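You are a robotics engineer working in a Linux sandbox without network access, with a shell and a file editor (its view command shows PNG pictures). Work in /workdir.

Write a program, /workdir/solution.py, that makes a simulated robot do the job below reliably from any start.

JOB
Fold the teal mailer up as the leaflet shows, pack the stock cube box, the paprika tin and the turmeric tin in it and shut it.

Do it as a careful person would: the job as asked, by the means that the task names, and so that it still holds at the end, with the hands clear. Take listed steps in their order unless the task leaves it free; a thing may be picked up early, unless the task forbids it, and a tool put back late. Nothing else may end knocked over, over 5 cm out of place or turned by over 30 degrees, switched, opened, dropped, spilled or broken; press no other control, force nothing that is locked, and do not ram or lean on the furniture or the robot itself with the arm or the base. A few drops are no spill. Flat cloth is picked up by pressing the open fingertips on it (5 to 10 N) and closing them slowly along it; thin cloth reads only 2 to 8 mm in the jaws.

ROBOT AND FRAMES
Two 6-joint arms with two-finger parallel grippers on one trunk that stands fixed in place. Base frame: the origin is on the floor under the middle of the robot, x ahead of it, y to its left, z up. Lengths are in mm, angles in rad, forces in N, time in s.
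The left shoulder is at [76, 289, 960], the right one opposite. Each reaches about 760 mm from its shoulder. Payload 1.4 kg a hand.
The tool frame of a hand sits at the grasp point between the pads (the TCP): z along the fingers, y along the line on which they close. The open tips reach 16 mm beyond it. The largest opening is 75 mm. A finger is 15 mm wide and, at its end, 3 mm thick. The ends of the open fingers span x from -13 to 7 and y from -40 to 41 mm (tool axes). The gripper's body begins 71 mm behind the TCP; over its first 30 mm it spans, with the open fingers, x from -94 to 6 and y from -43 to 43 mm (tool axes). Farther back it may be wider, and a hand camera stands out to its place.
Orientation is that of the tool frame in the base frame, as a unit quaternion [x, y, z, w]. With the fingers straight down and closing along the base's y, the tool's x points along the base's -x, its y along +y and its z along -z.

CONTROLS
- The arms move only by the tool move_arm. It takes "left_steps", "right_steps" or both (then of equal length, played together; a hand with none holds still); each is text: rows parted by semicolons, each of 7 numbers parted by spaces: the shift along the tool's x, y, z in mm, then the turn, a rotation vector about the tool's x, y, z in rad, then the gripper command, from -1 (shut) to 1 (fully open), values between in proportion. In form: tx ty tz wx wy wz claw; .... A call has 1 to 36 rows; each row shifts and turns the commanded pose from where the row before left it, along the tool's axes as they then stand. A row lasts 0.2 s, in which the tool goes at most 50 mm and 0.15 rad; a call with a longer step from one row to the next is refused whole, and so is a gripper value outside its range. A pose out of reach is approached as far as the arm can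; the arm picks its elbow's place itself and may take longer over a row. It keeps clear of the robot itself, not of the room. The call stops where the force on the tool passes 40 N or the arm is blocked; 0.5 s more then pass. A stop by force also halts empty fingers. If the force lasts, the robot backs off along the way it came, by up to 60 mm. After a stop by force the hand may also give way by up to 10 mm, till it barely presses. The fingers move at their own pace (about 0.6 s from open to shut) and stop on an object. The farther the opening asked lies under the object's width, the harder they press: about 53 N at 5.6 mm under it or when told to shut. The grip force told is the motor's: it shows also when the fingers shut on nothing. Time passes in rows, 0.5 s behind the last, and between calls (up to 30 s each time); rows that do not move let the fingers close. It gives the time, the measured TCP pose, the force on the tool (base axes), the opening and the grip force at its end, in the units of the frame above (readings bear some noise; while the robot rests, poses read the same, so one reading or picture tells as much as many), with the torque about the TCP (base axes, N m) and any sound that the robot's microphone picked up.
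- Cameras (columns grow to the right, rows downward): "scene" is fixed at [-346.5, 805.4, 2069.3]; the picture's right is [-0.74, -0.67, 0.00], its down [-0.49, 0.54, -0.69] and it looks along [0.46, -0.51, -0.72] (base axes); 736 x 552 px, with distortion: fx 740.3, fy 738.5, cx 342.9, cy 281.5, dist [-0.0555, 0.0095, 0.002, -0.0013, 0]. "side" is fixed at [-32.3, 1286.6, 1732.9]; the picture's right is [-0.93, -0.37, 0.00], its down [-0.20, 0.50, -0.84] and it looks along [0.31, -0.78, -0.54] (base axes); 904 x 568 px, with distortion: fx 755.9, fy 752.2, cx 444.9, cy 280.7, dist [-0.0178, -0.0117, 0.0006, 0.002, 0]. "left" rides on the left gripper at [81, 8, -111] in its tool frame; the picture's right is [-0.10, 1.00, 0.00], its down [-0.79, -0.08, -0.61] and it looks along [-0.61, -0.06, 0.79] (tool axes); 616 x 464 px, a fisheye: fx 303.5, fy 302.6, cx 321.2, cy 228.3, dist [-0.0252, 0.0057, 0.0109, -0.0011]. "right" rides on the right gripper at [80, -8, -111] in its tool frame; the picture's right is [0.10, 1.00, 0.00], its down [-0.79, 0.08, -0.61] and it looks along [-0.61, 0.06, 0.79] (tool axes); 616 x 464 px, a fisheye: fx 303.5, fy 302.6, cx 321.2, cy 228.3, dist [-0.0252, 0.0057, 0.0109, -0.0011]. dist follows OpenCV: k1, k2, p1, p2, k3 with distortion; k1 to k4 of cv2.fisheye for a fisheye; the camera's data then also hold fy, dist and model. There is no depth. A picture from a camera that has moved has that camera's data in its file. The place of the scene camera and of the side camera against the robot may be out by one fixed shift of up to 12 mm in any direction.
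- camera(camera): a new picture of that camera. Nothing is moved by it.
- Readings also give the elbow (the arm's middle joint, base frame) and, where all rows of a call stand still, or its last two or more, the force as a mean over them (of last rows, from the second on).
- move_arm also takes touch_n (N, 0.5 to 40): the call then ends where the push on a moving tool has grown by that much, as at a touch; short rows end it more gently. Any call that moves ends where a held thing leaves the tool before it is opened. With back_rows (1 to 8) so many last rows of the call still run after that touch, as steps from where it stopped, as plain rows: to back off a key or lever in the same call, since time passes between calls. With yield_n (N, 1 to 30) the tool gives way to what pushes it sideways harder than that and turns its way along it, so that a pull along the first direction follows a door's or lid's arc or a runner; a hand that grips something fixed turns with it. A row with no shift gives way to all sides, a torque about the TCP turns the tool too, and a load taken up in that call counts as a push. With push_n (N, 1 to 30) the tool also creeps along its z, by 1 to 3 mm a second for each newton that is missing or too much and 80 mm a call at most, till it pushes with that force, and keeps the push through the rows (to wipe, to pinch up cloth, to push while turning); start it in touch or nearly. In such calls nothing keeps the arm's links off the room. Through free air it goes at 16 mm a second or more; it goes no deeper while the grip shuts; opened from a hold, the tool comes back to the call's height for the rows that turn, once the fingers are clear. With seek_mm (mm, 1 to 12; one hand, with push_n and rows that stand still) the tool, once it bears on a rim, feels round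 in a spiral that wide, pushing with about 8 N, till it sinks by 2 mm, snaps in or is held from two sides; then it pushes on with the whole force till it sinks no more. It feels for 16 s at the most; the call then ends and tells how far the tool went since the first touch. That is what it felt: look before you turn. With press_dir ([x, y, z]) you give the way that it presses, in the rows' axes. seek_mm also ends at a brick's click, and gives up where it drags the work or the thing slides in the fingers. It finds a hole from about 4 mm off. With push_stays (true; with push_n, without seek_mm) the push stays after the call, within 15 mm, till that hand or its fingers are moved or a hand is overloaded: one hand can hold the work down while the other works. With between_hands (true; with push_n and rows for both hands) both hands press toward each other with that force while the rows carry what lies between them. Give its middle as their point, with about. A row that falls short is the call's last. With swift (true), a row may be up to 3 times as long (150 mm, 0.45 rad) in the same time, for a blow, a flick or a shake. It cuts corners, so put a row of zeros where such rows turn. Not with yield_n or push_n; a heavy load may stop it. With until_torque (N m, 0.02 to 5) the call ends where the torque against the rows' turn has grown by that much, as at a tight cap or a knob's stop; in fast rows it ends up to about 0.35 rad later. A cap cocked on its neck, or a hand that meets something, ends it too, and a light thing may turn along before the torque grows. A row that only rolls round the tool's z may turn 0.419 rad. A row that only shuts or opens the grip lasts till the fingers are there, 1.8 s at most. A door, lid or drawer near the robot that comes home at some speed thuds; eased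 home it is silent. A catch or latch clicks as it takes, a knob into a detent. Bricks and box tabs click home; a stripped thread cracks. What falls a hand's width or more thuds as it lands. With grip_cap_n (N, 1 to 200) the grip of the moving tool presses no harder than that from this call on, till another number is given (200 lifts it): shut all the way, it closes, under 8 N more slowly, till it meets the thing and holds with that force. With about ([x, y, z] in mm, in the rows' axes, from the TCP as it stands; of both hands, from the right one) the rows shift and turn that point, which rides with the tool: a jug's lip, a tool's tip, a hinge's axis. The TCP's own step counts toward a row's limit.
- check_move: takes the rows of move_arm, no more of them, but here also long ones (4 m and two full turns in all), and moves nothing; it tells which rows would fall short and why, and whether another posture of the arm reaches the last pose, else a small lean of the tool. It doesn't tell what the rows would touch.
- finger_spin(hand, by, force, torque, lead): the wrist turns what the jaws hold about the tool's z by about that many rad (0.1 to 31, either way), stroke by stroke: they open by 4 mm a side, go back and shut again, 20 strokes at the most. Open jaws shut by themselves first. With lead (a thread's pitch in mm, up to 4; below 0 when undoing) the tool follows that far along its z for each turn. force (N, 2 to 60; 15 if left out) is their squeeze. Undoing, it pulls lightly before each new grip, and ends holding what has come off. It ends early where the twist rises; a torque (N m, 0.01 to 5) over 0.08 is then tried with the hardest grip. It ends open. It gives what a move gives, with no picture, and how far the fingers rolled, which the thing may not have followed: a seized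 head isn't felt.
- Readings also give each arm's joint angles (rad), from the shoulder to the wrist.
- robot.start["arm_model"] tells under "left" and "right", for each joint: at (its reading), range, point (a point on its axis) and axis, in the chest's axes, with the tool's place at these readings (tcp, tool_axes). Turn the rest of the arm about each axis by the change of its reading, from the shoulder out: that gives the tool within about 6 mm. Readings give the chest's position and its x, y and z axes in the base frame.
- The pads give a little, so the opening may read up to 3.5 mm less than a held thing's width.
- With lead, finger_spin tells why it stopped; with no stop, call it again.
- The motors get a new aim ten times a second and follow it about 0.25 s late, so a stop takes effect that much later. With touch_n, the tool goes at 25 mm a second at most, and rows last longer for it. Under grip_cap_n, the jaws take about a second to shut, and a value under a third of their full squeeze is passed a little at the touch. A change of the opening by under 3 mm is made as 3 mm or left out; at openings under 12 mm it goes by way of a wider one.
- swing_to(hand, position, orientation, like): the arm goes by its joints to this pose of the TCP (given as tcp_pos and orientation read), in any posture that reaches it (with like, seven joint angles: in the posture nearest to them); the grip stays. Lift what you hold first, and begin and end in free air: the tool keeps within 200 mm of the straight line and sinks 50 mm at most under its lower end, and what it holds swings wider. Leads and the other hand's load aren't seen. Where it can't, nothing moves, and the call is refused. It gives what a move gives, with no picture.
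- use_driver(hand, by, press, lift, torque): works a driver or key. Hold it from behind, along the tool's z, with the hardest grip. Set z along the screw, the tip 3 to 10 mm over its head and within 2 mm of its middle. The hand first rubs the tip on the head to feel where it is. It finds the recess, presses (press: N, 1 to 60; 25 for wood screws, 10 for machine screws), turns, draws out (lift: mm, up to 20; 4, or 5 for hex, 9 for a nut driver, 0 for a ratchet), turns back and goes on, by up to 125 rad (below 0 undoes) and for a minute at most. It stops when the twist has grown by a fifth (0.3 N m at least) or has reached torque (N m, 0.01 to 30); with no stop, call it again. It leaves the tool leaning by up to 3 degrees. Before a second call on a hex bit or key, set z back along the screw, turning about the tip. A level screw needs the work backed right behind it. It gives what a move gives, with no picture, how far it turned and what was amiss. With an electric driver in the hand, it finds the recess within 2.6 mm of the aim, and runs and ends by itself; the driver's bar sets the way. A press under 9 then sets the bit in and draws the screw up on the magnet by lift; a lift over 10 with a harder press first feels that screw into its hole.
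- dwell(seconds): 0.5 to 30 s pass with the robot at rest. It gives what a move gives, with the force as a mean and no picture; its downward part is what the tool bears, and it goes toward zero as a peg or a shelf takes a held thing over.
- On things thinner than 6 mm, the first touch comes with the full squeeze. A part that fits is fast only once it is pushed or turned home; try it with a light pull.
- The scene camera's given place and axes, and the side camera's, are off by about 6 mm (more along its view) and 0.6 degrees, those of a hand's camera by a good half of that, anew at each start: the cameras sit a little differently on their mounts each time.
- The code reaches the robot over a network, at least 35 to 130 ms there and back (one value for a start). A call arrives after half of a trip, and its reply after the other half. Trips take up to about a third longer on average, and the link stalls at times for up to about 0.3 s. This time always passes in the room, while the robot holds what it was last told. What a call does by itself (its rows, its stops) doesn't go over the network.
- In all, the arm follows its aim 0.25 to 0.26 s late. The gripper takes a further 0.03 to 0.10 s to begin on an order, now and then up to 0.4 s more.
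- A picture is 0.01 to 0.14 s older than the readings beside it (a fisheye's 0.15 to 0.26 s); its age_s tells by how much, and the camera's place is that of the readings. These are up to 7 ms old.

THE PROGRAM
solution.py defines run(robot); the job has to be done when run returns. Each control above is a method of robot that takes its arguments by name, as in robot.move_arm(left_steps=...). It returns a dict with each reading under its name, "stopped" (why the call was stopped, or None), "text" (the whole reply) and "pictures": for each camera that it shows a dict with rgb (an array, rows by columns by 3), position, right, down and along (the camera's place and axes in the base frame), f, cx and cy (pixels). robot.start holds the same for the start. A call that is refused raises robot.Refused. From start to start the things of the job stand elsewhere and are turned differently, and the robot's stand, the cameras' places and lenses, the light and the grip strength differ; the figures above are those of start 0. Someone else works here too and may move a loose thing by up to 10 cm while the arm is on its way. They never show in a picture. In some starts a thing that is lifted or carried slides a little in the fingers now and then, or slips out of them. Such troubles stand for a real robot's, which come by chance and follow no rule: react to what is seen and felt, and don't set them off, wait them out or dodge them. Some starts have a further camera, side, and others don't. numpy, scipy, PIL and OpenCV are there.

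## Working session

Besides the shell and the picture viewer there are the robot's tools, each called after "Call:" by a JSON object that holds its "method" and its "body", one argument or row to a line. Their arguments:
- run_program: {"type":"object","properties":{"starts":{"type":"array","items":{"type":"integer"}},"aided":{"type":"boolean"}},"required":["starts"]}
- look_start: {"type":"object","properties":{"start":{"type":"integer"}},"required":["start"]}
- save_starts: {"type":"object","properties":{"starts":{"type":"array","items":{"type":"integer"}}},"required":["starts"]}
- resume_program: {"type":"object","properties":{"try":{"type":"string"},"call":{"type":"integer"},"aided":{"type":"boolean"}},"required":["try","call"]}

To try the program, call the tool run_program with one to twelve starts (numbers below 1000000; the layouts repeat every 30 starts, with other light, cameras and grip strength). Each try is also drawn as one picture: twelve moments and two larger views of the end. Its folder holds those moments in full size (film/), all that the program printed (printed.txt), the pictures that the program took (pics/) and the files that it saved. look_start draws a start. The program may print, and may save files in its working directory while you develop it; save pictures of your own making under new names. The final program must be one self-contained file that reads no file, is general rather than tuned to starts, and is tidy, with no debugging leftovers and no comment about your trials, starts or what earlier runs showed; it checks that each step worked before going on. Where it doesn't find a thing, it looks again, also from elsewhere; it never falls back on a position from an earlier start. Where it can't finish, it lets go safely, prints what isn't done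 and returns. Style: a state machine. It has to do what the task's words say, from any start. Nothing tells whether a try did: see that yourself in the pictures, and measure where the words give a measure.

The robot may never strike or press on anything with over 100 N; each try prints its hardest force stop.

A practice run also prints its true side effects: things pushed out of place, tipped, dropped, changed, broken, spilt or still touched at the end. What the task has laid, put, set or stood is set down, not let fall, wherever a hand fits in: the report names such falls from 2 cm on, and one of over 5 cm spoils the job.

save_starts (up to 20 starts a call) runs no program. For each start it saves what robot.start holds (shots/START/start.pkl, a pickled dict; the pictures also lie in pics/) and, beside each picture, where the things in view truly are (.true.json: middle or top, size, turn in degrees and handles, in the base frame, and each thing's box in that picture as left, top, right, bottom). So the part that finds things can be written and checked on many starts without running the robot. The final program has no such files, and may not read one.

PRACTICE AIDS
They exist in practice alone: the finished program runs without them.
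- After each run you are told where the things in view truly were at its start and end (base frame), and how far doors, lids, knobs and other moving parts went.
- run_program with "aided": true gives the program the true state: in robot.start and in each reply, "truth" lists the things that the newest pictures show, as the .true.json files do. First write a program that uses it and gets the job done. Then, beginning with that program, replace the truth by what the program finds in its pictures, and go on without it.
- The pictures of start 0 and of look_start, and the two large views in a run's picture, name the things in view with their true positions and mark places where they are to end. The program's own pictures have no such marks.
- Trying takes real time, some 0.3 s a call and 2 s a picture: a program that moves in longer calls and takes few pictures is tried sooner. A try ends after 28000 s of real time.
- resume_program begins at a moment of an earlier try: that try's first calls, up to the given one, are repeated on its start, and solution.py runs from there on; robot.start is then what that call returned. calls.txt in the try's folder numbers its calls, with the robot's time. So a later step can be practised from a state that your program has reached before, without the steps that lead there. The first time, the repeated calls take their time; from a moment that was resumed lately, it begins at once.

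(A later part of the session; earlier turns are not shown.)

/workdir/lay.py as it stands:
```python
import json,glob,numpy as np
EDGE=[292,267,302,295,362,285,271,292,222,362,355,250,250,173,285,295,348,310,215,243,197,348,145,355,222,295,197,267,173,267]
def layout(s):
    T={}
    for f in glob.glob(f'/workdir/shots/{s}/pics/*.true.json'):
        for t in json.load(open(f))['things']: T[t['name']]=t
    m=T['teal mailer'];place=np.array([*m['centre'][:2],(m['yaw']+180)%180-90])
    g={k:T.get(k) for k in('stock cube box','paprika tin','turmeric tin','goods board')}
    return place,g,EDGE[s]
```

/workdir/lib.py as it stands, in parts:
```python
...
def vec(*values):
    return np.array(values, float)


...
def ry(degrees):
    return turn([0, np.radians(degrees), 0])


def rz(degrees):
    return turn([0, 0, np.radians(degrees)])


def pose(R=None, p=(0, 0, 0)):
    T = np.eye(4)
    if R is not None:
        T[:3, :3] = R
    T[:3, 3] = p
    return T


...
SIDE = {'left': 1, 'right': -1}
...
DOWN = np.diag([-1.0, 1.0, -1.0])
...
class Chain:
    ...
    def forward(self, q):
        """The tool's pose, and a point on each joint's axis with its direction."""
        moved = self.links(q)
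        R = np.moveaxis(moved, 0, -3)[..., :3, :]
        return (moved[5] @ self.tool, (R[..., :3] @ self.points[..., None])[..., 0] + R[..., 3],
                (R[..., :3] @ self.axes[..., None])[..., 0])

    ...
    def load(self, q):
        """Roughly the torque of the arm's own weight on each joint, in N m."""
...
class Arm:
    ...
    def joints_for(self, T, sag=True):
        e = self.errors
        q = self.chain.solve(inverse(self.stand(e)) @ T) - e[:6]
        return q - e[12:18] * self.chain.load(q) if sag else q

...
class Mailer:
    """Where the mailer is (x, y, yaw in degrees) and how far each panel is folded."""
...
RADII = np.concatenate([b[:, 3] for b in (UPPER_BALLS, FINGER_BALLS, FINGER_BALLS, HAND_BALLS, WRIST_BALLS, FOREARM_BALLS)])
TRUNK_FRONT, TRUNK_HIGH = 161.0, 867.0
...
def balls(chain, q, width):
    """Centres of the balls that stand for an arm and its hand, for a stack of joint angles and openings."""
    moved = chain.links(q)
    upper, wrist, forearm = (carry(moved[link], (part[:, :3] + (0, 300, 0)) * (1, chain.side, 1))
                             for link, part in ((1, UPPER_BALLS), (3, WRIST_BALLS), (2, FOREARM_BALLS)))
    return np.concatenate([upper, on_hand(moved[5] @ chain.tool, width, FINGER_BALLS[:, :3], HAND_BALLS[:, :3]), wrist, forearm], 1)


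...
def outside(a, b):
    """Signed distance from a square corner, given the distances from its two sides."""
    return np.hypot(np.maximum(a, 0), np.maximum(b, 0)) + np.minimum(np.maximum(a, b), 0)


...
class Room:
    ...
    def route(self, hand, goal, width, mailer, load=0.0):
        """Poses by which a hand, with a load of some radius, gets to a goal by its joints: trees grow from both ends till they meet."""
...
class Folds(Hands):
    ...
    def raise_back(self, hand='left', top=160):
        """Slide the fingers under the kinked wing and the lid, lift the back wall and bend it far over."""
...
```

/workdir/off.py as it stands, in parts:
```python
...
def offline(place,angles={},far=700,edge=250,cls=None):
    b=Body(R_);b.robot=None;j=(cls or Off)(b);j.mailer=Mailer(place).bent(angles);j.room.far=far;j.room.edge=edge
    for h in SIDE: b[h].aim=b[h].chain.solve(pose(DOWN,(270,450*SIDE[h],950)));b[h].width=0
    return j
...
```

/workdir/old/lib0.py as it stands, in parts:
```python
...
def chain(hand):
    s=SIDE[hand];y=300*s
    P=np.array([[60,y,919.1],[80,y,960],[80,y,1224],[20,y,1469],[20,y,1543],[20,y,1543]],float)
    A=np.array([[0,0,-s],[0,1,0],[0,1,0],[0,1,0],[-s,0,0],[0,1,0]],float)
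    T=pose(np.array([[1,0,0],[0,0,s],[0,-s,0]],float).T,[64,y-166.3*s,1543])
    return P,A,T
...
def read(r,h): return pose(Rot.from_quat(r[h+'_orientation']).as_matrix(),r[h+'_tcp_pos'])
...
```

```bash
cd /workdir; cat src/i_goods.py src/j_pack.py; cat off.py; cat runs/083_start11/log.txt; echo; cat runs/083_start0/log.txt
```

```text
# ---------------------------------------------------------------- seeing the goods

BOX = 'stock cube box'
GOODS = {BOX: Thing(pose(), (18, 34, 10)), 'paprika tin': Thing(pose(), (0, 0, 10), 22), 'turmeric tin': Thing(pose(), (0, 0, 10), 22)}
BOARD = Thing(pose(), (135, 60, 6))


def coloured_part(name):
    """Corners of what has a thing's own colour: the whole box, the lid of a tin."""
    if name == BOX:
        return np.array(block((-18, 18), (-34, 34), (-10, 10)), float)
    return np.array([(22 * cosd(angle), 22 * sind(angle), z) for angle in range(0, 360, 12) for z in (-2, 10)])


def without_print(image, size):
    return cv2.morphologyEx(image, cv2.MORPH_CLOSE, cv2.getStructuringElement(cv2.MORPH_ELLIPSE, (int(size) | 1,) * 2))


def find_good(views, name, allowed, support):
    """The pose of a thing somewhere on the allowed part of the map, or None. support gives the height of what lies under a point."""
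    tint = without_print(np.max([view.overhead(view.tints[name], TABLE + 26) for view in views], 0), 7)
    score, found = (cv2.blur(tint, (9, 9)) - 0.7 * cv2.blur(tint, (27, 27))) * allowed, [(0.0, None)]
    while score.max() > 0.15 and len(found) < 5 and found[-1][0] < 0.8:
        spot = MAP.reshape(-1, 2)[score.argmax()]
        found.append(fit_good(views, name, vec(*spot, support(spot) + 10)))
        score = score * (np.linalg.norm(MAP - spot, axis=2) > 40)
    share, T = max(found, key=lambda fit: fit[0])
    return T if share > 0.55 else None


def fit_good(views, name, middle):
    """Fit a thing's outline to pictures. Gives the share of it that shows in the best of them, and the thing's pose."""
    corners, scales = coloured_part(name), [view.focal[0] / np.linalg.norm(middle - view.pose[:3, 3]) for view in views]
    tints = [without_print(view.tints[name], 26 * scale) for view, scale in zip(views, scales)]

    def placed(x):
        return pose(rz(x[3]), middle + x[:3])

    def edges(view, tint, scale, T, mm):
        points, along = rim(corners[ConvexHull(view.project(carry(T, corners))).vertices], 4.0)
        points = points + 2 * along
        pixels, normals = across(view, carry(T, points), along @ T[:3, :3].T, view.pose)
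        normals *= np.sign(((view.project(T[:3, 3]) - pixels) * normals).sum(1))[:, None]
        where, height, _, _ = find_steps(tint, pixels, normals, max(2.0, mm * scale))
        seen = pixels + (where[:, None] - 0.8 * (name == BOX)) * normals
        good = (height > 0.25) & (sample(view.hidden, seen - 3 * normals, 1.0) < 0.5)
        return lambda x: np.where(good, ((view.project(carry(placed(x), points)) - seen) * normals).sum(1), 9 * mm) / max(1.2, 1.5 * scale)

    def refined(start):
        x = start
        for mm in (14, 7, 3, 2):
            offsets = [edges(*each, placed(x), mm) for each in zip(views, tints, scales)]
            x = least_squares(lambda x: np.concatenate([off(x) for off in offsets] + [(x - start) / (20, 20, 0.5, 40)]), x,
                              loss='cauchy', f_scale=mm / 3).x
        return max((np.abs(off(x)) < 1.2).mean() for off in offsets), placed(x)
    return max((refined(vec(0, 0, 0, yaw)) for yaw in (range(-75, 90, 30) if name == BOX else (0,))), key=lambda fit: fit[0])


# ---------------------------------------------------------------- packing

PADS = vec(-3, 0, 8)


def heading_of(v):
    return np.degrees(np.arctan2(v[1], v[0]))


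def leaning(heading, lean):
    """A hand that closes level and points down and along a heading."""
    return rz(heading) @ ry(-lean) @ DOWN


class Packer(Folds):

    def __init__(self, body):
        super().__init__(body)
        self.goods, self.board, self.taken_at = {}, [], None

    def packed(self, name):
        thing, frame = self.goods[name], inverse(self.mailer.frame)
        u, v, w = np.abs(carry(frame @ thing.T, coloured_part(name))).max(0)
        return u < 58 and v < 82 and w < 50

    def packing(self, name, slot, flip):
        """A thing is taken across its width and set down at a slot of the floor, leaning about as it did when it was taken."""
        thing, hand = self.goods[name], 'right'
        middle, width, length = thing.T[:3, 3], 2 * (thing.half[1] + thing.radius), thing.half[0] + thing.radius
        radial, wide = heading_of(middle - self.body[hand].chain.shoulder), min(75.0, width + 24)
        square = (heading_of(thing.T[:3, 0]) - radial + 90) % 180 - 90

        def build(m, p):
            heading = radial + (square - 180 * flip * np.sign(square) if name == BOX else p['heading'])
            pick = pose(leaning(heading, p['lean']), middle) @ pose(p=-PADS)
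            pick = shifted(pick, max(0, middle[2] - 7 - lowest(pick, width)) * UP)
            held, lean, u, v = carry(inverse(pick), middle), p['lean'] + p['tip'], slot[0] + p['u'], slot[1] + p['v']

            def over(u, w, lean):
                return pose(leaning(m.place[2] + p['turn'], lean), m.spot('floor', u, v, w)) @ pose(p=-held)
            put = over(u, 3 + 10 * cosd(p['tip']) + length * abs(sind(p['tip'])), lean)
            put = shifted(put, max(0, TABLE + 4 - lowest(put, width)) * UP)
            high, loose = max(lean, p['high lean']), min(75.0, width + 10)
            steps = [Step(shifted(pick, 40 * UP), width=wide), Step(pick, width=wide), Step(shifted(pick, 70 * UP), width=width),
                     *(Step(T, width=width) for T in (over(-65, 100, high), over(-18, 78, high), shifted(put, m.way(-4, 0, 24)))),
                     Step(put, width=loose), Step(shifted(drawn_back(put, 40), 6 * UP), width=loose), Step(over(-65, 100, high), width=loose)]
            return [(m, {hand: step}) for step in steps]
        free = {'lean': (46 if name == BOX else 33, 10), 'tip': (0, 7), 'high lean': (46, 10), 'u': (0, 2), 'v': (0, 1), 'turn': (0, 4 if name == BOX else 10)}
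        return build, free if name == BOX else {**free, 'heading': (0, 25)}

    def pack(self, name):
        hand, arm, thing = 'right', self.body['right'], self.goods[name]
        others = [other for key, other in self.goods.items() if key != name]
        self.room.things, self.room.far = self.board + others, max(self.room.far, thing.T[0, 3] + 70)
        slots = [(30, 0), (30, 25), (30, -25), (-18, 0)] if name == BOX else [(-16, 29), (-16, -29), (-16, 0), (28, 29), (28, -29)]
        slots = [slot for slot in slots if all(other.gap(carry(self.mailer.frame @ pose(p=(*slot, 13)), rim(coloured_part(name)[::2] * LEVEL, 8)[0])).min() > 1 for other in others)]
        if not slots:
            raise Trouble(f'there is no room in the mailer for the {name}')
        ways = [self.packing(name, slots[0], flip) for flip in (0, 1)] if name == BOX else [self.packing(name, slot, 0) for slot in slots[:2]]
        hover, pick, lifted, *way_in, put, clear, away = steps = [steps[hand] for _, steps in self.plan(ways, HOME)]
        self.room.things = self.board + list(self.goods.values())
        self.make_room(hand, steps)
        self.arrive({hand: hover})
        self.grasp(name, hover, pick)
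        self.go({hand: Step(shifted(arm.meant, 70 * UP))}, speed=90)
        self.still_holds(name)
        self.room.things = self.board + others
        self.haul(way_in[0].T)
        self.still_holds(name)
        self.confirm([])
        self.go({hand: [step.T for step in way_in[1:]]}, speed=70)
        self.set_down(put.T)
        self.goods[name] = thing.at(put.T @ inverse(pick.T) @ thing.T)
        self.go({hand: [clear, away]}, speed=70)

    def haul(self, goal):
        self.go({'right': self.room.route('right', goal, self.body['right'].width, self.mailer, 30.0)}, speed=150, spin=0.5, by_joints=True)

    def set_down(self, T):
        arm = self.body['right']
        self.go({'right': [Step(shifted(T, 3 * UP), speed=40), Step(T, -3 * UP, speed=15)]})
        self.note(f'put h{arm.now[2, 3] - T[2, 3]:.1f} w{arm.width:.1f}')
        self.taken_at = None
        self.go({'right': [Step(arm.now, width=min(75.0, arm.width + more)) for more in (5, 5, 11, 11)]})

    def put_back(self):
        """Return a thing that is still in the fingers to where it was taken."""
        T, self.taken_at = self.taken_at, None
        if T is not None and self.body['right'].width > 15:
            self.haul(shifted(T, 70 * UP))
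            self.set_down(T)

    def grasp(self, name, hover, pick):
        """Look at the thing from just above, line the fingers up with it, come down and shut them."""
        hand, arm, planned = 'right', self.body['right'], self.goods[name].T
        for _ in range(5):
            seen = self.sight_good(name)
            twist = (heading_of(seen[:3, 0]) - heading_of(planned[:3, 0]) + 90) % 180 - 90 if name == BOX else 0.0
            shift = (seen[:3, 3] - planned[:3, 3]) * LEVEL
            if np.linalg.norm(shift) > 18 or abs(twist) > 12:
                raise Moved(f'the {name} has moved')
            change = pose(p=shift) @ about(planned, UP, twist)
            off = carry(inverse(change @ hover.T), carry(arm.now, PADS)) - PADS
            self.note(f'aim {off}')
            if abs(off[1]) < (0.9 if name == BOX else 3) and np.linalg.norm(off) < 5:
                break
            self.go({hand: [Step(change @ hover.T)] * 2}, speed=30)
        T = change @ pick.T
        self.go({hand: [Step(shifted(T, 22 * UP), speed=60), Step(T), Step(T)]}, speed=30)
        self.note(f'down {carry(inverse(T), arm.now[:3, 3])}')
        if arm.now[2, 3] > T[2, 3] + 7:
            raise Trouble(f'a finger has landed on the {name}')
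        self.go({hand: [Step(T, width=0.0)] * 6}, grip_cap_n=GRIP)
        self.taken_at = T
        self.note(f'shut w{arm.width:.1f}')
        self.still_holds(name)

    def still_holds(self, name):
        if self.body['right'].width < 15:
            raise Trouble(f'the {name} is not in the fingers')
exec(open('/workdir/lib.py').read());exec(open('/workdir/src/z_dev.py').read());exec(open('/workdir/lay.py').read())
import time
st=pickle.load(open('/workdir/shots/11/start.pkl','rb'))
class R_: start=st
class Planned(Exception): pass
class Off(Packer):
    quiet=False
    def note(s,t):
        if not s.quiet: print('  ',t,flush=True)
    def arrive(s,g): raise Planned
    def make_room(s,*a): raise Planned
def offline(place,angles={},far=700,edge=250,cls=None):
    b=Body(R_);b.robot=None;j=(cls or Off)(b);j.mailer=Mailer(place).bent(angles);j.room.far=far;j.room.edge=edge
    for h in SIDE: b[h].aim=b[h].chain.solve(pose(DOWN,(270,450*SIDE[h],950)));b[h].width=0
    return j
def attempt(j,op):
    try: op(j)
    except Planned: return 'ok'
    except Misplaced as e: return e.args[0]
    except Trouble as e: return str(e)
KINDS=[f'{h}:{n}' for h in 'lr' for n in 'joint trunk easel table card things edge'.split()]+['arms','berth']
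def worst(room,M,below=9):
    g=room.margins(list(M));return ' '.join(f'{n}={v:.0f}@{i}' for n,v,i in zip(KINDS,g.min(0),g.argmin(0)) if v<below)
def ways_of(j,op):
    got=[]
    def grab(ways,home=None): got.extend(ways);raise Planned
    j.plan=grab;attempt(j,op);del j.plan;return got
def tune(op,angles,place,loose=(80,150,40),options=None,start={},wide=1.5,far=700,edge=250,tries=8,tag=''):
    j=offline(place,angles,far,edge);m=j.mailer
    for k,(build,free) in enumerate(ways_of(j,op)):
        if options and k not in options: continue
        f={n:(start.get(n,a),b*wide) for n,(a,b) in free.items()};f.update({n:(a,max(b,1e-3)) for n,a,b in zip(('x','y','yaw'),place,loose)})
        made=lambda p:build(m.moved([p['x'],p['y'],p['yaw']]),p);t=time.time()
        c,g,p=j.room.best(made,f,tries=tries,enough=1.0);j.moments=list(made(p))
        print(f'{tag} way{k} cost {c:.1f} m{g:.1f} {time.time()-t:.0f}s',' '.join(f'{n}={v:.0f}' for n,v in p.items()),'|',worst(j.room,j.moments),flush=True)
    return j
def show(j,idx,out='/tmp/plan.png'): draw([j.moments[i] for i in idx],out)
WALLS={'front':85,'back':87,'left wing':20};EARS={**WALLS,**{f'{h} {e} ear':86 for h in SIDE for e in('front','back')}}
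def rolled(h): return {h+' outer':90,h+' top':80,h+' inner':100,h+' front ear':90,h+' back ear':90}
TRAY={'front':90,'back':90,**rolled('left'),**rolled('right')};HALF={**EARS,'front':90,'back':90,**rolled('right')}
OPEN={**TRAY,'flap':68,'left wing':103,'right wing':103,'lid':0}
OPS={'pinch':(lambda j:j.pinch_wing(),{}),'back':(lambda j:j.raise_back(),{'left wing':18}),
 'kinkF':(lambda j:j.kink('front',60),{'back':87,'left wing':20}),'front':(lambda j:j.press_front(),{'back':87,'left wing':20,'front':30}),
 'eLB':(lambda j:j.turn_ear('left','back'),WALLS),'eLF':(lambda j:j.turn_ear('left','front'),{**WALLS,'left back ear':86}),
 'eRB':(lambda j:j.turn_ear('right','back'),{**WALLS,'left back ear':86,'left front ear':86}),'eRF':(lambda j:j.turn_ear('right','front'),{**EARS,'right front ear':0}),
 'kinkR':(lambda j:j.kink('right outer',27),EARS),'rollR':(lambda j:j.roll_side('right'),{**EARS,'right outer':10}),
 'flatten':(lambda j:j.twist(['left'],'left wing',-22),HALF),
 'kinkL':(lambda j:j.kink('left outer',27),{**HALF,'left wing':-2}),'rollL':(lambda j:j.roll_side('left'),{**HALF,'left wing':-2,'left outer':10}),
 'flap':(lambda j:j.twist(['left','right'],'flap',118,-30),TRAY),'wingR':(lambda j:j.crimp_wing('right'),{**TRAY,'flap':68,'lid':-10}),
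 'wingL':(lambda j:j.crimp_wing('left'),{**TRAY,'flap':68,'lid':0,'right wing':103}),'tuck':(lambda j:j.tuck(),OPEN),'lid':(lambda j:j.press_lid(),{**OPEN,'lid':75,'flap':99})}
def furnished(s,safe_edge=True):
    place,g,edge=layout(s);j=offline(place,{},0,edge);j.room.far=max(j.mailer.cloud[:,0].max()+10,650)
    if safe_edge: j.room.edge=round(j.mailer.cloud[:,0].min()+10)
    yaw=g[BOX]['yaw']+90;j.board=[BOARD.at(pose(rz(yaw),(*g['paprika tin']['centre'][:2],746)))]
    j.goods={k:GOODS[k].at(pose(rz(yaw),g[k]['centre'])) for k in GOODS};j.room.things=j.board+list(j.goods.values())
    return j
class Seq(Off):
    def note(s,t): s.log.append(t)
def sequence(s,names=None):
    j=furnished(s);j.__class__=Seq;out=[f'L{s} e{j.room.edge} f{j.room.far:.0f} {np.round(j.mailer.place)}'];t0=time.time()
    for n in names or OPS:
        op,A=OPS[n];j.mailer=Mailer(j.mailer.place).bent(A);j.may_move=True
        for k in range(3):
            j.log=[];r=attempt(j,op);c=j.log[0].split()[1:3]
            if isinstance(r,str):
                out.append(f'{n}:{float(c[0]):.0f}'+('' if float(c[0])<9 else '('+worst(j.room,j.moments,2)+')')+('' if r=='ok' else '!'));break
            j.log=[];rr=attempt(j,lambda j:(j.drag_to if not A or n=='back' else j.carry_to)(r))
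            if rr=='ok': j.mailer=Mailer(j.moments[-1][0].place).bent(A)
            out.append(f'[{n}:{float(c[0]):.0f}>{np.round(j.mailer.place).astype(int)}'.replace('  ',' ')+f' c{float(j.log[-1].split()[1]):.0f}'+'*'*(len(j.log)-1)+('' if rr=='ok' else '!')+']');j.may_move=k<1
    print(' '.join(out),f'{time.time()-t0:.0f}s',flush=True)
  calibrated [363.6 85.5 -5.8] 1.08 20 M(364,84,-6)
  SEEN (363.7,84.4,-5.9) 
== lift the left wing [57] t90 real151
  plan 0.0 m14.5 19
  shut w56.5 M(365,86,742,-6)
  lifted w45.1 wL=45
  SEEN (364.7,86.5,-5.6) wL=18
== raise the back wall [73] t116 real197
  plan 0.4 m8.0 53 70 -16 -2 46 15 4 26 94 -45 -11
  enter h0.8 table -2.7 off[0 1 -4] F-3 M(365,86,-6) wL=18
  enter h0.7 table -2.7 off[-2 0 -4] F0
  enter h1.0 table -2.7 off[-2 1 -4] F-2 wL=20
  1.0 lag[2 -3 2] P[0 -2 0] H15 s1 wL=36
  2.0 lag[1 2 1] P[0 -4 0] H14 s2 M(365,85,-9) wL=52
  3.0 lag[1 0 5] P[0 -2 2] H15 s2 B=7 lid=2 wL=46
  4.0 lag[-2 -4 6] P[-1 -2 3] H14 s2 B=19 lid=6 wL=40
  4.9 lag[-3 -5 2] P[-2 -2 4] H16 s2 M(366,85,-9) B=34
  5.9 lag[-7 -8 -2] P[-4 -3 3] H15 s4 M(366,83,-11) B=51 wL=38
  6.8 lag[-7 -6 -3] P[-5 -4 1] H15 s5 M(365,81,-12) B=68 lid=5 wL=35
  7.7 lag[0 0 2] P[-6 -3 -1] H15 s5 B=88 wL=25
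  8.7 lag[5 4 6] P[-6 -2 -3] H15 s5 B=108 lid=3
  9.7 lag[8 6 6] P[-5 -1 -3] H15 s5 B=125 lid=2
  10.7 lag[6 4 3] P[-4 0 -3] H15 s5 B=134
  11.0 lag[4 3 1] P[-3 1 -3] H15 s5
  let go B=135 lid=-3
  TROUBLE right hand out of reach, approached as far as the arm can: row 18 (row 18: the arm would meet the robot's body; short by 22.0 mm and 0.0 rad) B=136 eLB=-2
  TROUBLE right hand out of reach, approached as far as the arm can: row 3 (row 3: the arm would meet the robot's body; short by 22.0 mm and 0.0 rad) M(288,41,8) B=77
  SEEN (290.2,41.9,9.0) B=77 flap=-1 eRF=1 eLB=-1 eRB=-1 wL=25
== raise the back wall [109] t169 real295
  plan 140.3 m-24.0 54 72 -10 -6 47 19 16 53 83 -32 4
  plan there 0.3 m8.3 54 70 -16 -2 45 16 4 27 97 -47 -13 420 60 0
  plan 4.4 m4.0 47 50
  took w2.3 M(287,41,742,9)
  carried M(417,59,748,0,t3) B=74
  SEEN (419.0,59.2,-0.8) B=75 eRF=1 eLB=-1 eRB=-1 wL=25 M(418,59,0) B=75
== raise the back wall [124] t205 real353
  plan 0.3 m8.4 54 70 -15 -1 45 16 4 26 96 -47 -13
  1.0 lag[7 8 -1] P[-3 -2 1] H15 s0 B=82
  2.0 lag[4 2 -2] P[-3 1 1] H14 s1 B=92
  3.0 lag[2 1 1] P[-3 1 -1] H15 s1 B=104
  4.0 lag[3 -2 2] P[-4 1 -1] H15 s1 B=118
  5.0 lag[7 3 1] P[-3 1 -2] H14 s1 B=131
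  let go B=134 lid=-2 wL=21
  1.0 lag[4 -1 -1] P[-1 0 -10] H-2 s0 B=139 eLB=-4
  2.0 lag[0 1 -7] P[0 0 -13] H-2 s0 B=142 eLB=-9
  2.9 lag[-3 2 -12] P[0 0 -16] H-2 s0 B=145 eLB=-16
  3.0 lag[-3 2 -12] P[-1 0 -18] H-2 s0 B=147 eLB=-21
  3.0 lag[-1 2 -10] P[-1 0 -19] H-1 s0 B=148 eLB=-26
  3.0 lag[-1 2 -10] P[-1 1 -20] H-3 s0 B=149 eLB=-29
  3.0 lag[-1 2 -9] P[-1 1 -21] H-1 s0 B=150 eLB=-33
  3.0 lag[1 2 -8] P[-1 1 -21] H-3 s0 B=151 eLB=-37 eRB=-37
  3.0 lag[1 2 -7] P[-1 1 -22] H-1 s0 B=153 eLB=-42 eRB=-42
  held B=156 eLB=-54 eRB=-57
  1.0 lag[6 -4 2] P[0 0 -4] H-1 s0 B=152 eLB=-51 eRB=-51
  1.9 lag[5 -3 1] P[1 0 -3] H-2 s0 M(419,58,-1) B=142 eLB=-30
  2.9 lag[2 -2 -2] P[1 -1 -2] H-1 s0 M(421,57,-1) B=129
  3.0 lag[2 -3 -1] P[1 -1 -2] H-1 s0 B=128
  back
  SEEN (420.4,57.1,-1.1) B=94 eRF=1 eLB=-30 eRB=-31 wL=21 B=94 eRB=-31
== crease the front wall [164] t289 real487

  calibrated [425.7 112.4 -12.6] 1.01 20 M(433,108,-13)
  SEEN (432.8,108.4,-13.4) 
== lift the left wing [57] t90 real142
  plan 0.3 m11.0 28
  shut w57.0 M(434,109,742,-13)
  lifted w44.3 M(433,108,742,-14) wL=45
  SEEN (432.5,109.3,-13.9) wL=18 M(433,109,742,-14)
== raise the back wall [73] t117 real186
  plan 259.8 m-30.8 61 70 -36 -8 41 9 5 35 98 -47 -22
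  plan there 0.7 m3.7 54 70 -16 -2 48 14 4 25 96 -47 -13 419 61 0
  plan 0.1 m11.3 -56 -8 23 -5 67 -55 -8 24 -5 67
  lag [-4.2 -6.2] [-1.2 -7.9] M(432,105,-13)
  lag [-3.2 2.1] [-4.1 -7.5] M(432,94,-11)
  lag [-1.4 4.1] [-4.3 -9 ] M(429,85,-10)
  lag [-1 5.3] [-6.9 -7.5] M(427,74,-8)
  lag [-0.6 5.8] [-6.6 -6.9]
  lag [-0.4 4.9] [-6 -6.2]
  SEEN (426.5,74.0,-7.5) wL=18
== raise the back wall [93] t145 real235
  plan 24.2 m0.5 57 70 -28 -1 46 16 3 27 96 -49 -17
  plan there 0.7 m3.7 54 70 -16 -2 48 14 4 25 96 -47 -13 419 61 0
  plan 0.1 m12.1 -55 -8 23 -5 67 -55 -8 24 -5 67
  lag [-4.3 -3.2] [-0.3 -3.6]
  lag [-7.1 -4.1] [-0.4 -5 ] M(426,73,-7)
  lag [-7.3 -2.2] [-1.6 -3.7] M(426,70,-6)
  lag [-7.2 -1.1] [-2.4 -4.3] M(425,67,-5)
  lag [-4.2 2.2] [-3.2 -2.1] M(424,65,-5)
  lag [-3 2.7] [-3.2 -2 ]
  SEEN (423.7,65.2,-4.6) wL=18
== raise the back wall [113] t172 real277
  plan 4.2 m2.4 56 70 -23 -2 46 15 4 26 96 -47 -12
  enter h-0.3 table -2.0 off[0 1 -4] F0 wL=18
  enter h-0.6 table -2.0 off[-2 -1 -5] F-3
  enter h0.1 table -2.0 off[0 3 -4] F-3 wL=24
  1.0 lag[2 0 3] P[0 -2 0] H16 s0 M(424,65,-6) wL=43
  2.0 lag[0 0 2] P[0 -3 0] H14 s1 M(424,65,-8) B=2 wL=52
  3.0 lag[1 0 6] P[0 -1 2] H15 s1 M(424,65,-9) B=8 lid=2 wL=48
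  3.9 lag[0 -1 4] P[-1 -1 3] H14 s1 B=19 lid=6 wL=44
  4.9 lag[-2 -4 1] P[-2 -2 4] H14 s2 M(425,64,-9) B=35
  5.9 lag[-6 -7 -3] P[-3 -2 3] H15 s4 M(425,63,-10) B=51 lid=7
  6.9 lag[-10 -9 -6] P[-5 -3 1] H13 s4 M(425,62,-11) B=66 wL=41
  7.7 lag[-6 -8 -2] P[-6 -2 -2] H15 s4 M(425,61,-11) B=79 lid=6 wL=33
  8.6 lag[6 0 6] P[-6 -2 -3] H17 s5 B=103 lid=3 wL=25
  9.6 lag[8 10 8] P[-5 -2 -3] H13 s5 B=118
  10.6 lag[7 9 4] P[-4 0 -3] H16 s5 B=128
  11.0 lag[1 -1 7] P[-3 1 -3] H15 s4 B=130
  let go M(396,61,742,-1) B=77
  1.0 lag[16 -12 37] P[-1 0 -10] H-1 s0 M(385,56,3) B=72
  2.0 lag[14 -5 29] P[0 -2 -8] H-1 s0 M(381,52,5) B=71
  3.0 lag[10 -5 22] P[0 -2 -9] H-1 s0 M(380,52,5)
  held M(380,52,6)
  1.0 lag[7 -7 17] P[0 0 -4] H-1 s0 M(378,51,6) B=70
  1.2 lag[3 0 10] P[1 -1 -2] H-1 s0 M(378,50,6)
  1.7 lag[-1 1 5] P[1 -1 -0] H0 s0 B=69
  2.7 lag[-4 3 -3] P[1 0 0] H-2 s0 M(377,50,6) B=68
  3.0 lag[-1 2 -1] P[1 0 -0] H-1 s0
  back M(385,50,742,6) B=70
  SEEN (387.2,49.9,5.1) B=67 lid=1 wL=25 M(387,50,5) B=67
== raise the back wall [160] t262 real425
  plan 3.3 m-1.1 54 70 -12 2 45 16 4 25 97 -48 -9
  1.0 lag[11 8 -0] P[-3 -2 1] H15 s1 B=80
  2.0 lag[7 2 -2] P[-3 1 1] H14 s0 B=89
  3.0 lag[1 2 -1] P[-3 1 -0] H15 s0 B=97
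  4.0 lag[5 2 1] P[-3 1 -1] H14 s0 B=112
  5.0 lag[9 4 -1] P[-3 1 -2] H17 s1 B=125
  let go M(364,45,14) B=78
  1.0 lag[14 -15 30] P[-1 0 -10] H-1 s0 M(356,38,18) B=75
  2.0 lag[12 -9 27] P[0 -2 -9] H-1 s0 M(353,35,19) B=74
  3.0 lag[10 -9 23] P[0 -2 -9] H-1 s0 M(353,34,19)
  held
  1.0 lag[6 -8 15] P[0 0 -4] H-1 s0 M(352,33,20) B=72
  1.2 lag[1 -5 9] P[1 -1 -2] H-2 s0 M(351,32,20)
  1.9 lag[-1 0 4] P[1 -1 -1] H-2 s0 B=71
  2.9 lag[-4 1 -2] P[1 -1 0] H-1 s0 B=70
  3.0 lag[-2 0 2] P[0 -1 -0] H-1 s0
  back M(352,33,742,20) B=69
  SEEN (353.5,33.3,20.0) B=67 wL=25 M(353,33,20) B=67
== raise the back wall [195] t339 real530
  plan 6.4 m-1.5 54 71 -12 -1 46 16 3 20 87 -41 -3
  1.0 lag[13 4 -1] P[-3 -2 1] H14 s0 B=81
  2.0 lag[8 1 -3] P[-2 1 1] H17 s1 B=91
  3.0 lag[2 0 -2] P[-2 0 -0] H15 s1 B=98
  4.0 lag[6 2 1] P[-3 0 -1] H14 s1 B=113
  5.0 lag[7 5 -3] P[-2 1 -2] H16 s1 M(354,33,20) B=122 wL=20
  let go M(333,23,28) B=80 wL=19
  1.0 lag[13 -19 29] P[-1 0 -10] H-1 s0 M(326,15,33) B=76 wL=20
  2.0 lag[7 -14 25] P[0 -2 -9] H-1 s0 M(325,12,34) B=75
  3.0 lag[9 -12 23] P[-1 -3 -10] H-1 s0 M(323,9,35) B=74
  held
  1.0 lag[1 -8 12] P[0 0 -4] H0 s0 M(323,8,36) B=72
  1.3 lag[-2 -2 7] P[0 -1 -2] H0 s0 M(322,7,36)
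  2.3 lag[-3 1 0] P[0 -1 -1] H-1 s0 B=70
  3.0 lag[-1 2 -1] P[0 -1 -0] H0 s0
  back M(323,8,36) B=69
  SEEN (324.1,8.5,35.7) B=67 wL=20 M(324,8,36) B=67
== raise the back wall [229] t419 real628
  plan 62.7 m-14.3 53 67 -7 2 45 30 -4 47 75 -44 -20
  plan there 4.7 m-3.6 54 71 -11 1 46 15 4 26 96 -47 -11 418 64 -5
  plan 437.6 m-20.7 90 -26
  plan 1.9 m5.4 52 11
  took w2.4 M(323,9,742,36) B=66
  carried M(391,47,745,11,t2)
  SEEN (389.8,47.4,10.7) B=68 wL=20 M(389,47,11) B=68
== raise the back wall [242] t448 real665
  plan 4.1 m-1.9 54 70 -11 2 46 16 4 20 94 -48 -8
  1.0 lag[12 7 -0] P[-3 -2 1] H15 s0 M(390,48,11) B=80 wL=24
  2.0 lag[6 0 -2] P[-3 1 1] H16 s1 B=89
  3.0 lag[2 2 -2] P[-3 1 -0] H15 s1 B=98
  4.0 lag[6 3 2] P[-3 1 -1] H15 s1 B=114
  5.0 lag[9 2 -1] P[-3 1 -2] H14 s1 B=126
  let go M(368,41,20) B=78
  1.0 lag[13 -15 28] P[-1 0 -10] H-1 s0 M(360,36,23) B=76
  2.0 lag[12 -11 27] P[0 -2 -9] H-2 s0 M(357,32,25)
  3.0 lag[10 -10 23] P[0 -3 -10] H-2 s0 M(356,30,26) B=75
  held
  1.0 lag[5 -9 16] P[0 0 -4] H0 s0 M(355,29,26) B=72
  1.2 lag[-1 -4 7] P[1 -1 -2] H-1 s0 M(355,28,26) B=71
  2.1 lag[-1 -1 5] P[1 -1 -1] H-1 s0 B=70
  3.0 lag[-3 2 -2] P[1 -1 1] H-1 s0
  back M(356,29,742,26)
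  SEEN (356.6,29.2,26.3) B=70 wL=24 M(356,29,26)
== raise the back wall [276] t525 real749
  plan 6.2 m-0.1 54 70 -12 0 45 15 1 20 84 -40 -1
  1.0 lag[14 4 -2] P[-3 -2 1] H15 s0 B=82 wL=25
  2.0 lag[8 2 -3] P[-2 1 1] H16 s0 B=91
  3.0 lag[3 4 -4] P[-2 1 0] H16 s1 B=100
  4.0 lag[1 -3 0] P[-3 1 -1] H13 s0 B=111
  5.0 lag[6 6 -3] P[-3 0 -2] H15 s0 B=122 wL=17
  let go M(336,16,742,35) B=80 wL=19
  1.0 lag[11 -22 30] P[-1 0 -10] H-2 s0 M(331,10,39) B=76 wL=20
  2.0 lag[7 -14 25] P[0 -3 -9] H0 s0 M(330,5,40)
  3.0 lag[9 -15 23] P[-1 -4 -10] H-1 s0 M(329,3,41) B=75
  held
  1.0 lag[4 -8 11] P[0 0 -4] H-1 s0 M(328,0,742,42) B=74
  1.3 lag[-1 -3 5] P[0 -1 -2] H-1 s0 M(328,0,42) B=73
  2.3 lag[-4 1 1] P[1 -1 -1] H-1 s0 B=70
  3.0 lag[-1 1 -1] P[0 -1 -1] H-2 s0
  back
  SEEN (328.1,0.2,42.0) B=69 wL=20 B=69
== crease the front wall [310] t602 real839
```

```bash
cd /workdir; ls runs/083_start11 | head -30; sed -n 92,100p runs/083_start11/calls.txt | cut -c1-420; cat g3.py | head -40
```

```text
calls.txt
ck_0057.pkl
ck_0073.pkl
ck_0109.pkl
ck_0124.pkl
ck_0164.pkl
film
film.png
log.txt
pics
printed.txt
rec_0057.pkl
rec_0061.pkl
rec_0073.pkl
rec_0079.pkl
rec_0109.pkl
rec_0114.pkl
rec_0124.pkl
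rec_0130.pkl
rec_0164.pkl
solution.py
92 141.8 s move_arm
93 142.8 s move_arm
94 143.8 s move_arm
95 144.8 s move_arm
96 145.8 s move_arm
97 146.5 s move_arm
98 147.5 s move_arm
99 149.7 s move_arm
100 154.2 s move_arm
import numpy as np,pickle
from scipy.optimize import least_squares
np.set_printoptions(precision=0,suppress=True,linewidth=200)
AA,BB=pickle.load(open('guard_data.pkl','rb'))
FA=np.array([a[0] for a in AA]);FB=np.array([a[1] for a in AA]);Wd=np.array([a[2] for a in AA],float);L=np.array([a[3] for a in AA])
FC=np.array([a[0] for a in BB]);WC=np.array([a[1] for a in BB],float);LC=np.array([a[2] for a in BB])
# symmetric pairs: link,x,y,z,r,finger,mirror
S=[(4,0,2,10,7,1,1),(4,-5,6,-20,12,1,1),(4,-25,3,-20,8,1,1),(4,-10,10,-55,15,1,1),(4,-45,5,-50,10,1,1),(4,-85,10,-62,8,1,1),
(4,-8,35,-82,12,0,1),(4,-88,30,-80,12,0,1),(4,-44,20,-90,25,0,1),(4,-44,0,-125,32,0,0),(4,-44,0,-160,32,0,0),(4,90,7,-122,14,0,0),(4,80,5,-105,12,0,0),(4,50,3,-124,9,0,0),(4,15,0,-124,9,0,0),
(2,18,0,1545,36,0,0),(2,-45,0,1542,36,0,0),(2,13,0,1490,44,0,0),(1,25,0,1470,47,0,0),(1,22,0,1420,32,0,0),(1,30,0,1360,32,0,0),(1,35,0,1300,38,0,0)]
S=np.array(S,float);idx=np.r_[np.arange(len(S)),np.nonzero(S[:,6])[0]];sg=np.r_[np.ones(len(S)),-np.ones(int(S[:,6].sum()))]
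lk=S[idx,0].astype(int);fs=S[idx,5]*sg;X0=S[:,1:5].copy()
def full(X): Y=X[idx].copy();Y[:,1]*=sg;return Y
def cen(F,Y,W):
    P=Y[None,:,:3]+(W[:,None]*fs[None]/2)[...,None]*np.array([0,1,0]);G=F[:,lk]
    return (G[...,:3,:3]@P[...,None])[...,0]+G[...,:3,3],G[...,:3,:3]
def boxgap(C,Y,B): 
    dx=C[...,0]-B[0];dz=np.maximum(C[...,2]-B[2],B[1]-C[...,2]);return np.where((dx>0)|(dz>0),np.hypot(np.maximum(dx,0),np.maximum(dz,0)),np.maximum(dx,dz))-Y[:,3]
x=np.r_[X0.ravel(),130,850,900];ar=np.arange(len(L));ac=np.arange(len(LC))
for outer in range(8):
    Y=full(x[:-3].reshape(-1,4));A,_=cen(FA,Y,Wd);B,_=cen(FB,Y,Wd);gap=np.linalg.norm(A[:,:,None]-B[:,None],axis=3)-Y[None,:,None,3]-Y[None,None,:,3]
    i,j=np.unravel_index(gap.reshape(len(L),-1).argmin(1),gap.shape[1:]);k=boxgap(cen(FC,Y,WC)[0],Y,x[-3:]).argmin(1)
    def one(F,Y,W,i,ar):
        P=Y[i,:3]+(W*fs[i]/2)[:,None]*np.array([0,1,0]);G=F[ar,lk[i]];return (G[:,:3,:3]@P[...,None])[...,0]+G[:,:3,3]
    xp=x.copy()
    def res(x):
        Y=full(x[:-3].reshape(-1,4));g=np.linalg.norm(one(FA,Y,Wd,i,ar)-one(FB,Y,Wd,j,ar),axis=1)-Y[i,3]-Y[j,3];c=boxgap(one(FC,Y,WC,k,ac),Y[k],x[-3:])
        return np.r_[np.where(L==1,g,np.minimum(g,0)),np.where(LC==1,c,np.minimum(c,0)),(x[:-3]-X0.ravel())*.7,(x-xp)*.7]
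    r=res(x);e=r[:len(L)][L==1];c=r[len(L):len(L)+len(LC)][LC==1];print(outer,np.percentile(e,[1,5,25,50,75,95,99]),np.percentile(c,[1,5,25,50,75,95,99]),x[-3:])
    x=least_squares(res,x,loss='soft_l1',f_scale=4,max_nfev=8).x
X=x[:-3].reshape(-1,4)
for n in range(len(S)): print(int(S[n,0]),X[n],S[n,5:],(idx[i]==n)[L==1].sum()+(idx[j]==n)[L==1].sum(),(idx[k]==n)[LC==1].sum())
```

```bash
cd /workdir; cat runs/083_start11/printed.txt | head; ls runs/083_start11/film
```

```text
SHORT ["right hand out of reach, approached as far as the arm can: row 18 (row 18: the arm would meet the robot's body; short by 22.0 mm and 0.0 rad)"]
SHORT ["right hand out of reach, approached as far as the arm can: row 3 (row 3: the arm would meet the robot's body; short by 22.0 mm and 0.0 rad)"]
{'raise the back wall': 2} shifts 1 mishaps 2 end at crease the front wall (420.4,57.1,-1.1) B=94 eRF=1 eLB=-30 eRB=-31 wL=21
00_0s.png
01_22s.png
02_49s.png
03_69s.png
04_83s.png
05_102s.png
06_125s.png
07_150s.png
08_183s.png
09_206s.png
10_248s.png
11_289s.png
```

View /workdir/runs/083_start11/film.png

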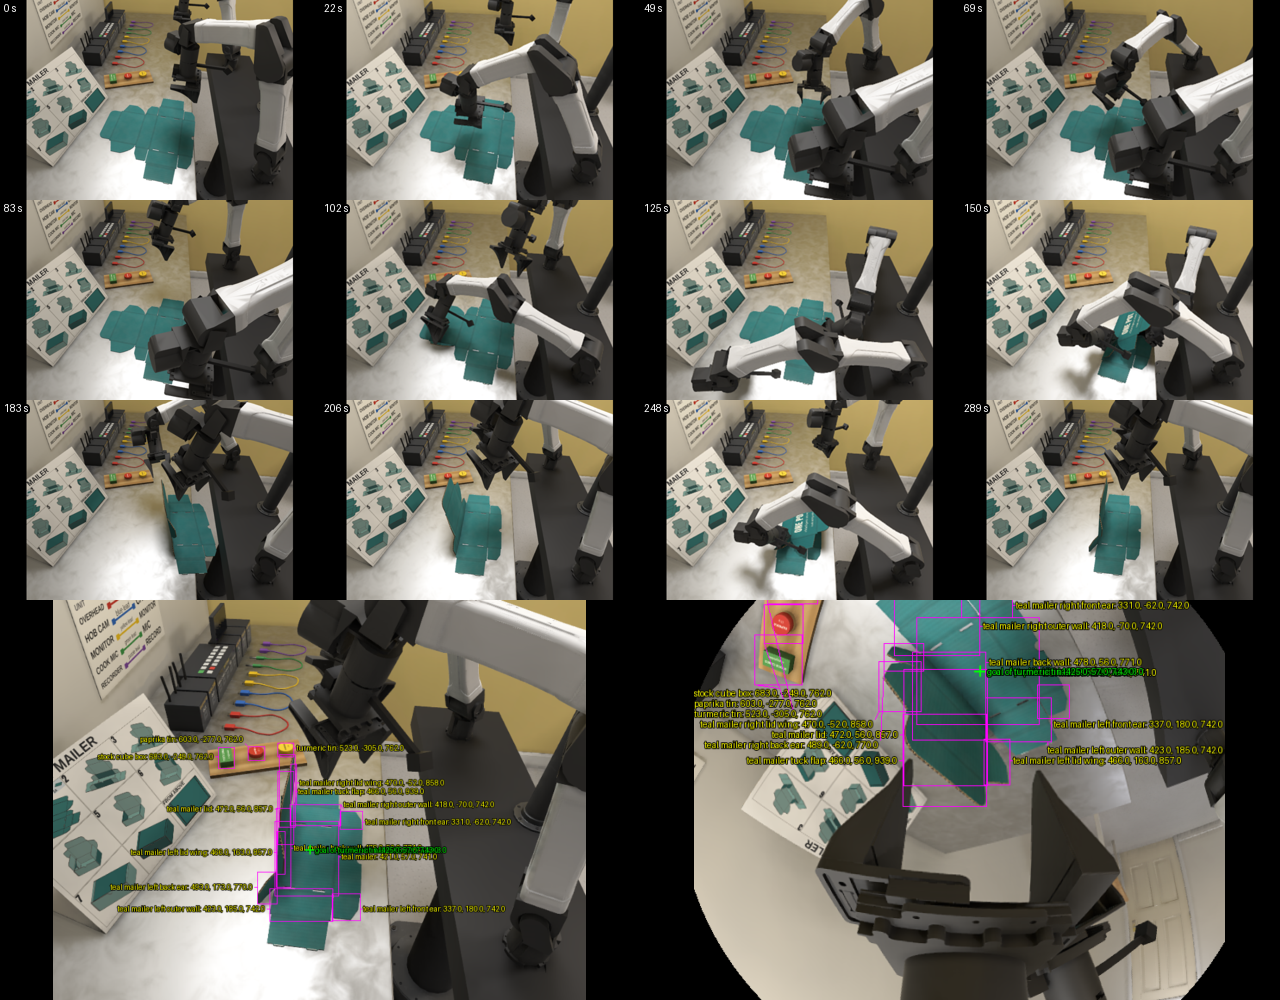

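```bash
cd /workdir; cat src/[a-y]_*.py > lib.py; cat > /tmp/t1.py <<'E'
exec(open('/workdir/off.py').read())
d=pickle.load(open('runs/083_start11/ck_0073.pkl','rb'))
j=offline(d['place'],d['angles'],d['room'][1],d['room'][0])
for h in SIDE: j.body[h].__dict__.update(d['arms'][h])
got=[]
j.fold=lambda s,f:got.append(s)
j.raise_back();s=got[0]
b=j.body
b['right'].aim=b['right'].joints_for(s.hold[0].T);b['right'].width=0;b['left'].aim=b['left'].joints_for(s.alone[0][1].T);b['left'].width=0;b['left'].sent=b['left'].chain.forward(b['left'].aim)[0]
j.mailer=Mailer((365,81,-12),s.bearing[-1][0].angles)
sg=-1;place = vec(290, sg * max(sg * j.mailer.place[1] + 270, 230), 950)
vias=j.room.route('right',pose(rz(45) @ ry(-5) @ DOWN, place),0.0,j.mailer)
q=b['right'].aim
print(s.hold[0].T[:3,3])
for T in vias:
    e=b['right'].joints_for(T);Q=q+(e-q)*np.linspace(0,1,8)[:,None];C=balls(b['right'].chain,Q,np.zeros(8))
    g=outside(C[...,0]-TRUNK_FRONT,C[...,2]-TRUNK_HIGH)-RADII
    print(T[:3,3],np.degrees(e),g.min(1),g.argmin(1));
    for k in (0,4,7): print('   wrist',C[k,-9:-6].round())
    q=e
E
python3 /tmp/t1.py
```

```text
   plan 0.4 m8.0 53 70 -16 -2 46 15 4 26 94 -45 -11
[324.8 119.7 799.1]
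[304.9 115.5 824.9] [ 74.8  46.7  86.8  23.1 132.8 -23.5] [35.3 36.3 37.5 39.  40.7 40.5 40.7 41.1] [32 32 32 32 31 31 31 31]
   wrist [[207. 147. 928.]
 [219. 205. 952.]
 [194. 130. 980.]]
   wrist [[196. 145. 943.]
 [206. 203. 966.]
 [184. 129. 996.]]
   wrist [[ 188.  143.  954.]
 [ 197.  202.  976.]
 [ 176.  127. 1007.]]
[198.3  36.6 867.5] [ 85.1  26.5 105.7  38.3 130.5  -0.9] [41.1 26.8 16.5 13.5 16.6 17.5 23.5 15.3] [31 24 24 22 22  8  8  6]
   wrist [[ 188.  143.  954.]
 [ 197.  202.  976.]
 [ 176.  127. 1007.]]
   wrist [[ 134.  107.  988.]
 [ 138.  169. 1002.]
 [ 125.   97. 1043.]]
   wrist [[  99.   72. 1008.]
 [  99.  135. 1016.]
 [  92.   67. 1064.]]
[ 268.5 -274.6  979.5] [ 21.7 -28.  128.1  57.9  98.6 -44.7] [15.3 45.  45.  45.  45.  45.  45.  45. ] [6 0 0 0 0 0 0 0]
   wrist [[  99.   72. 1008.]
 [  99.  135. 1016.]
 [  92.   67. 1064.]]
   wrist [[ 242. -102. 1114.]
 [ 278.  -52. 1129.]
 [ 229. -106. 1168.]]
   wrist [[ 226. -241. 1146.]
 [ 279. -214. 1167.]
 [ 208. -241. 1200.]]
[ 290. -230.  950.] [ 20.3  -2.  112.8  64.5  88.8 -26.1] [45. 45. 45. 45. 45. 45. 45. 45.] [0 0 0 0 0 0 0 0]
   wrist [[ 226. -241. 1146.]
 [ 279. -214. 1167.]
 [ 208. -241. 1200.]]
   wrist [[ 277. -225. 1140.]
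 [ 333. -197. 1150.]
 [ 267. -221. 1195.]]
   wrist [[ 316. -213. 1125.]
 [ 373. -185. 1127.]
 [ 312. -207. 1181.]]
```

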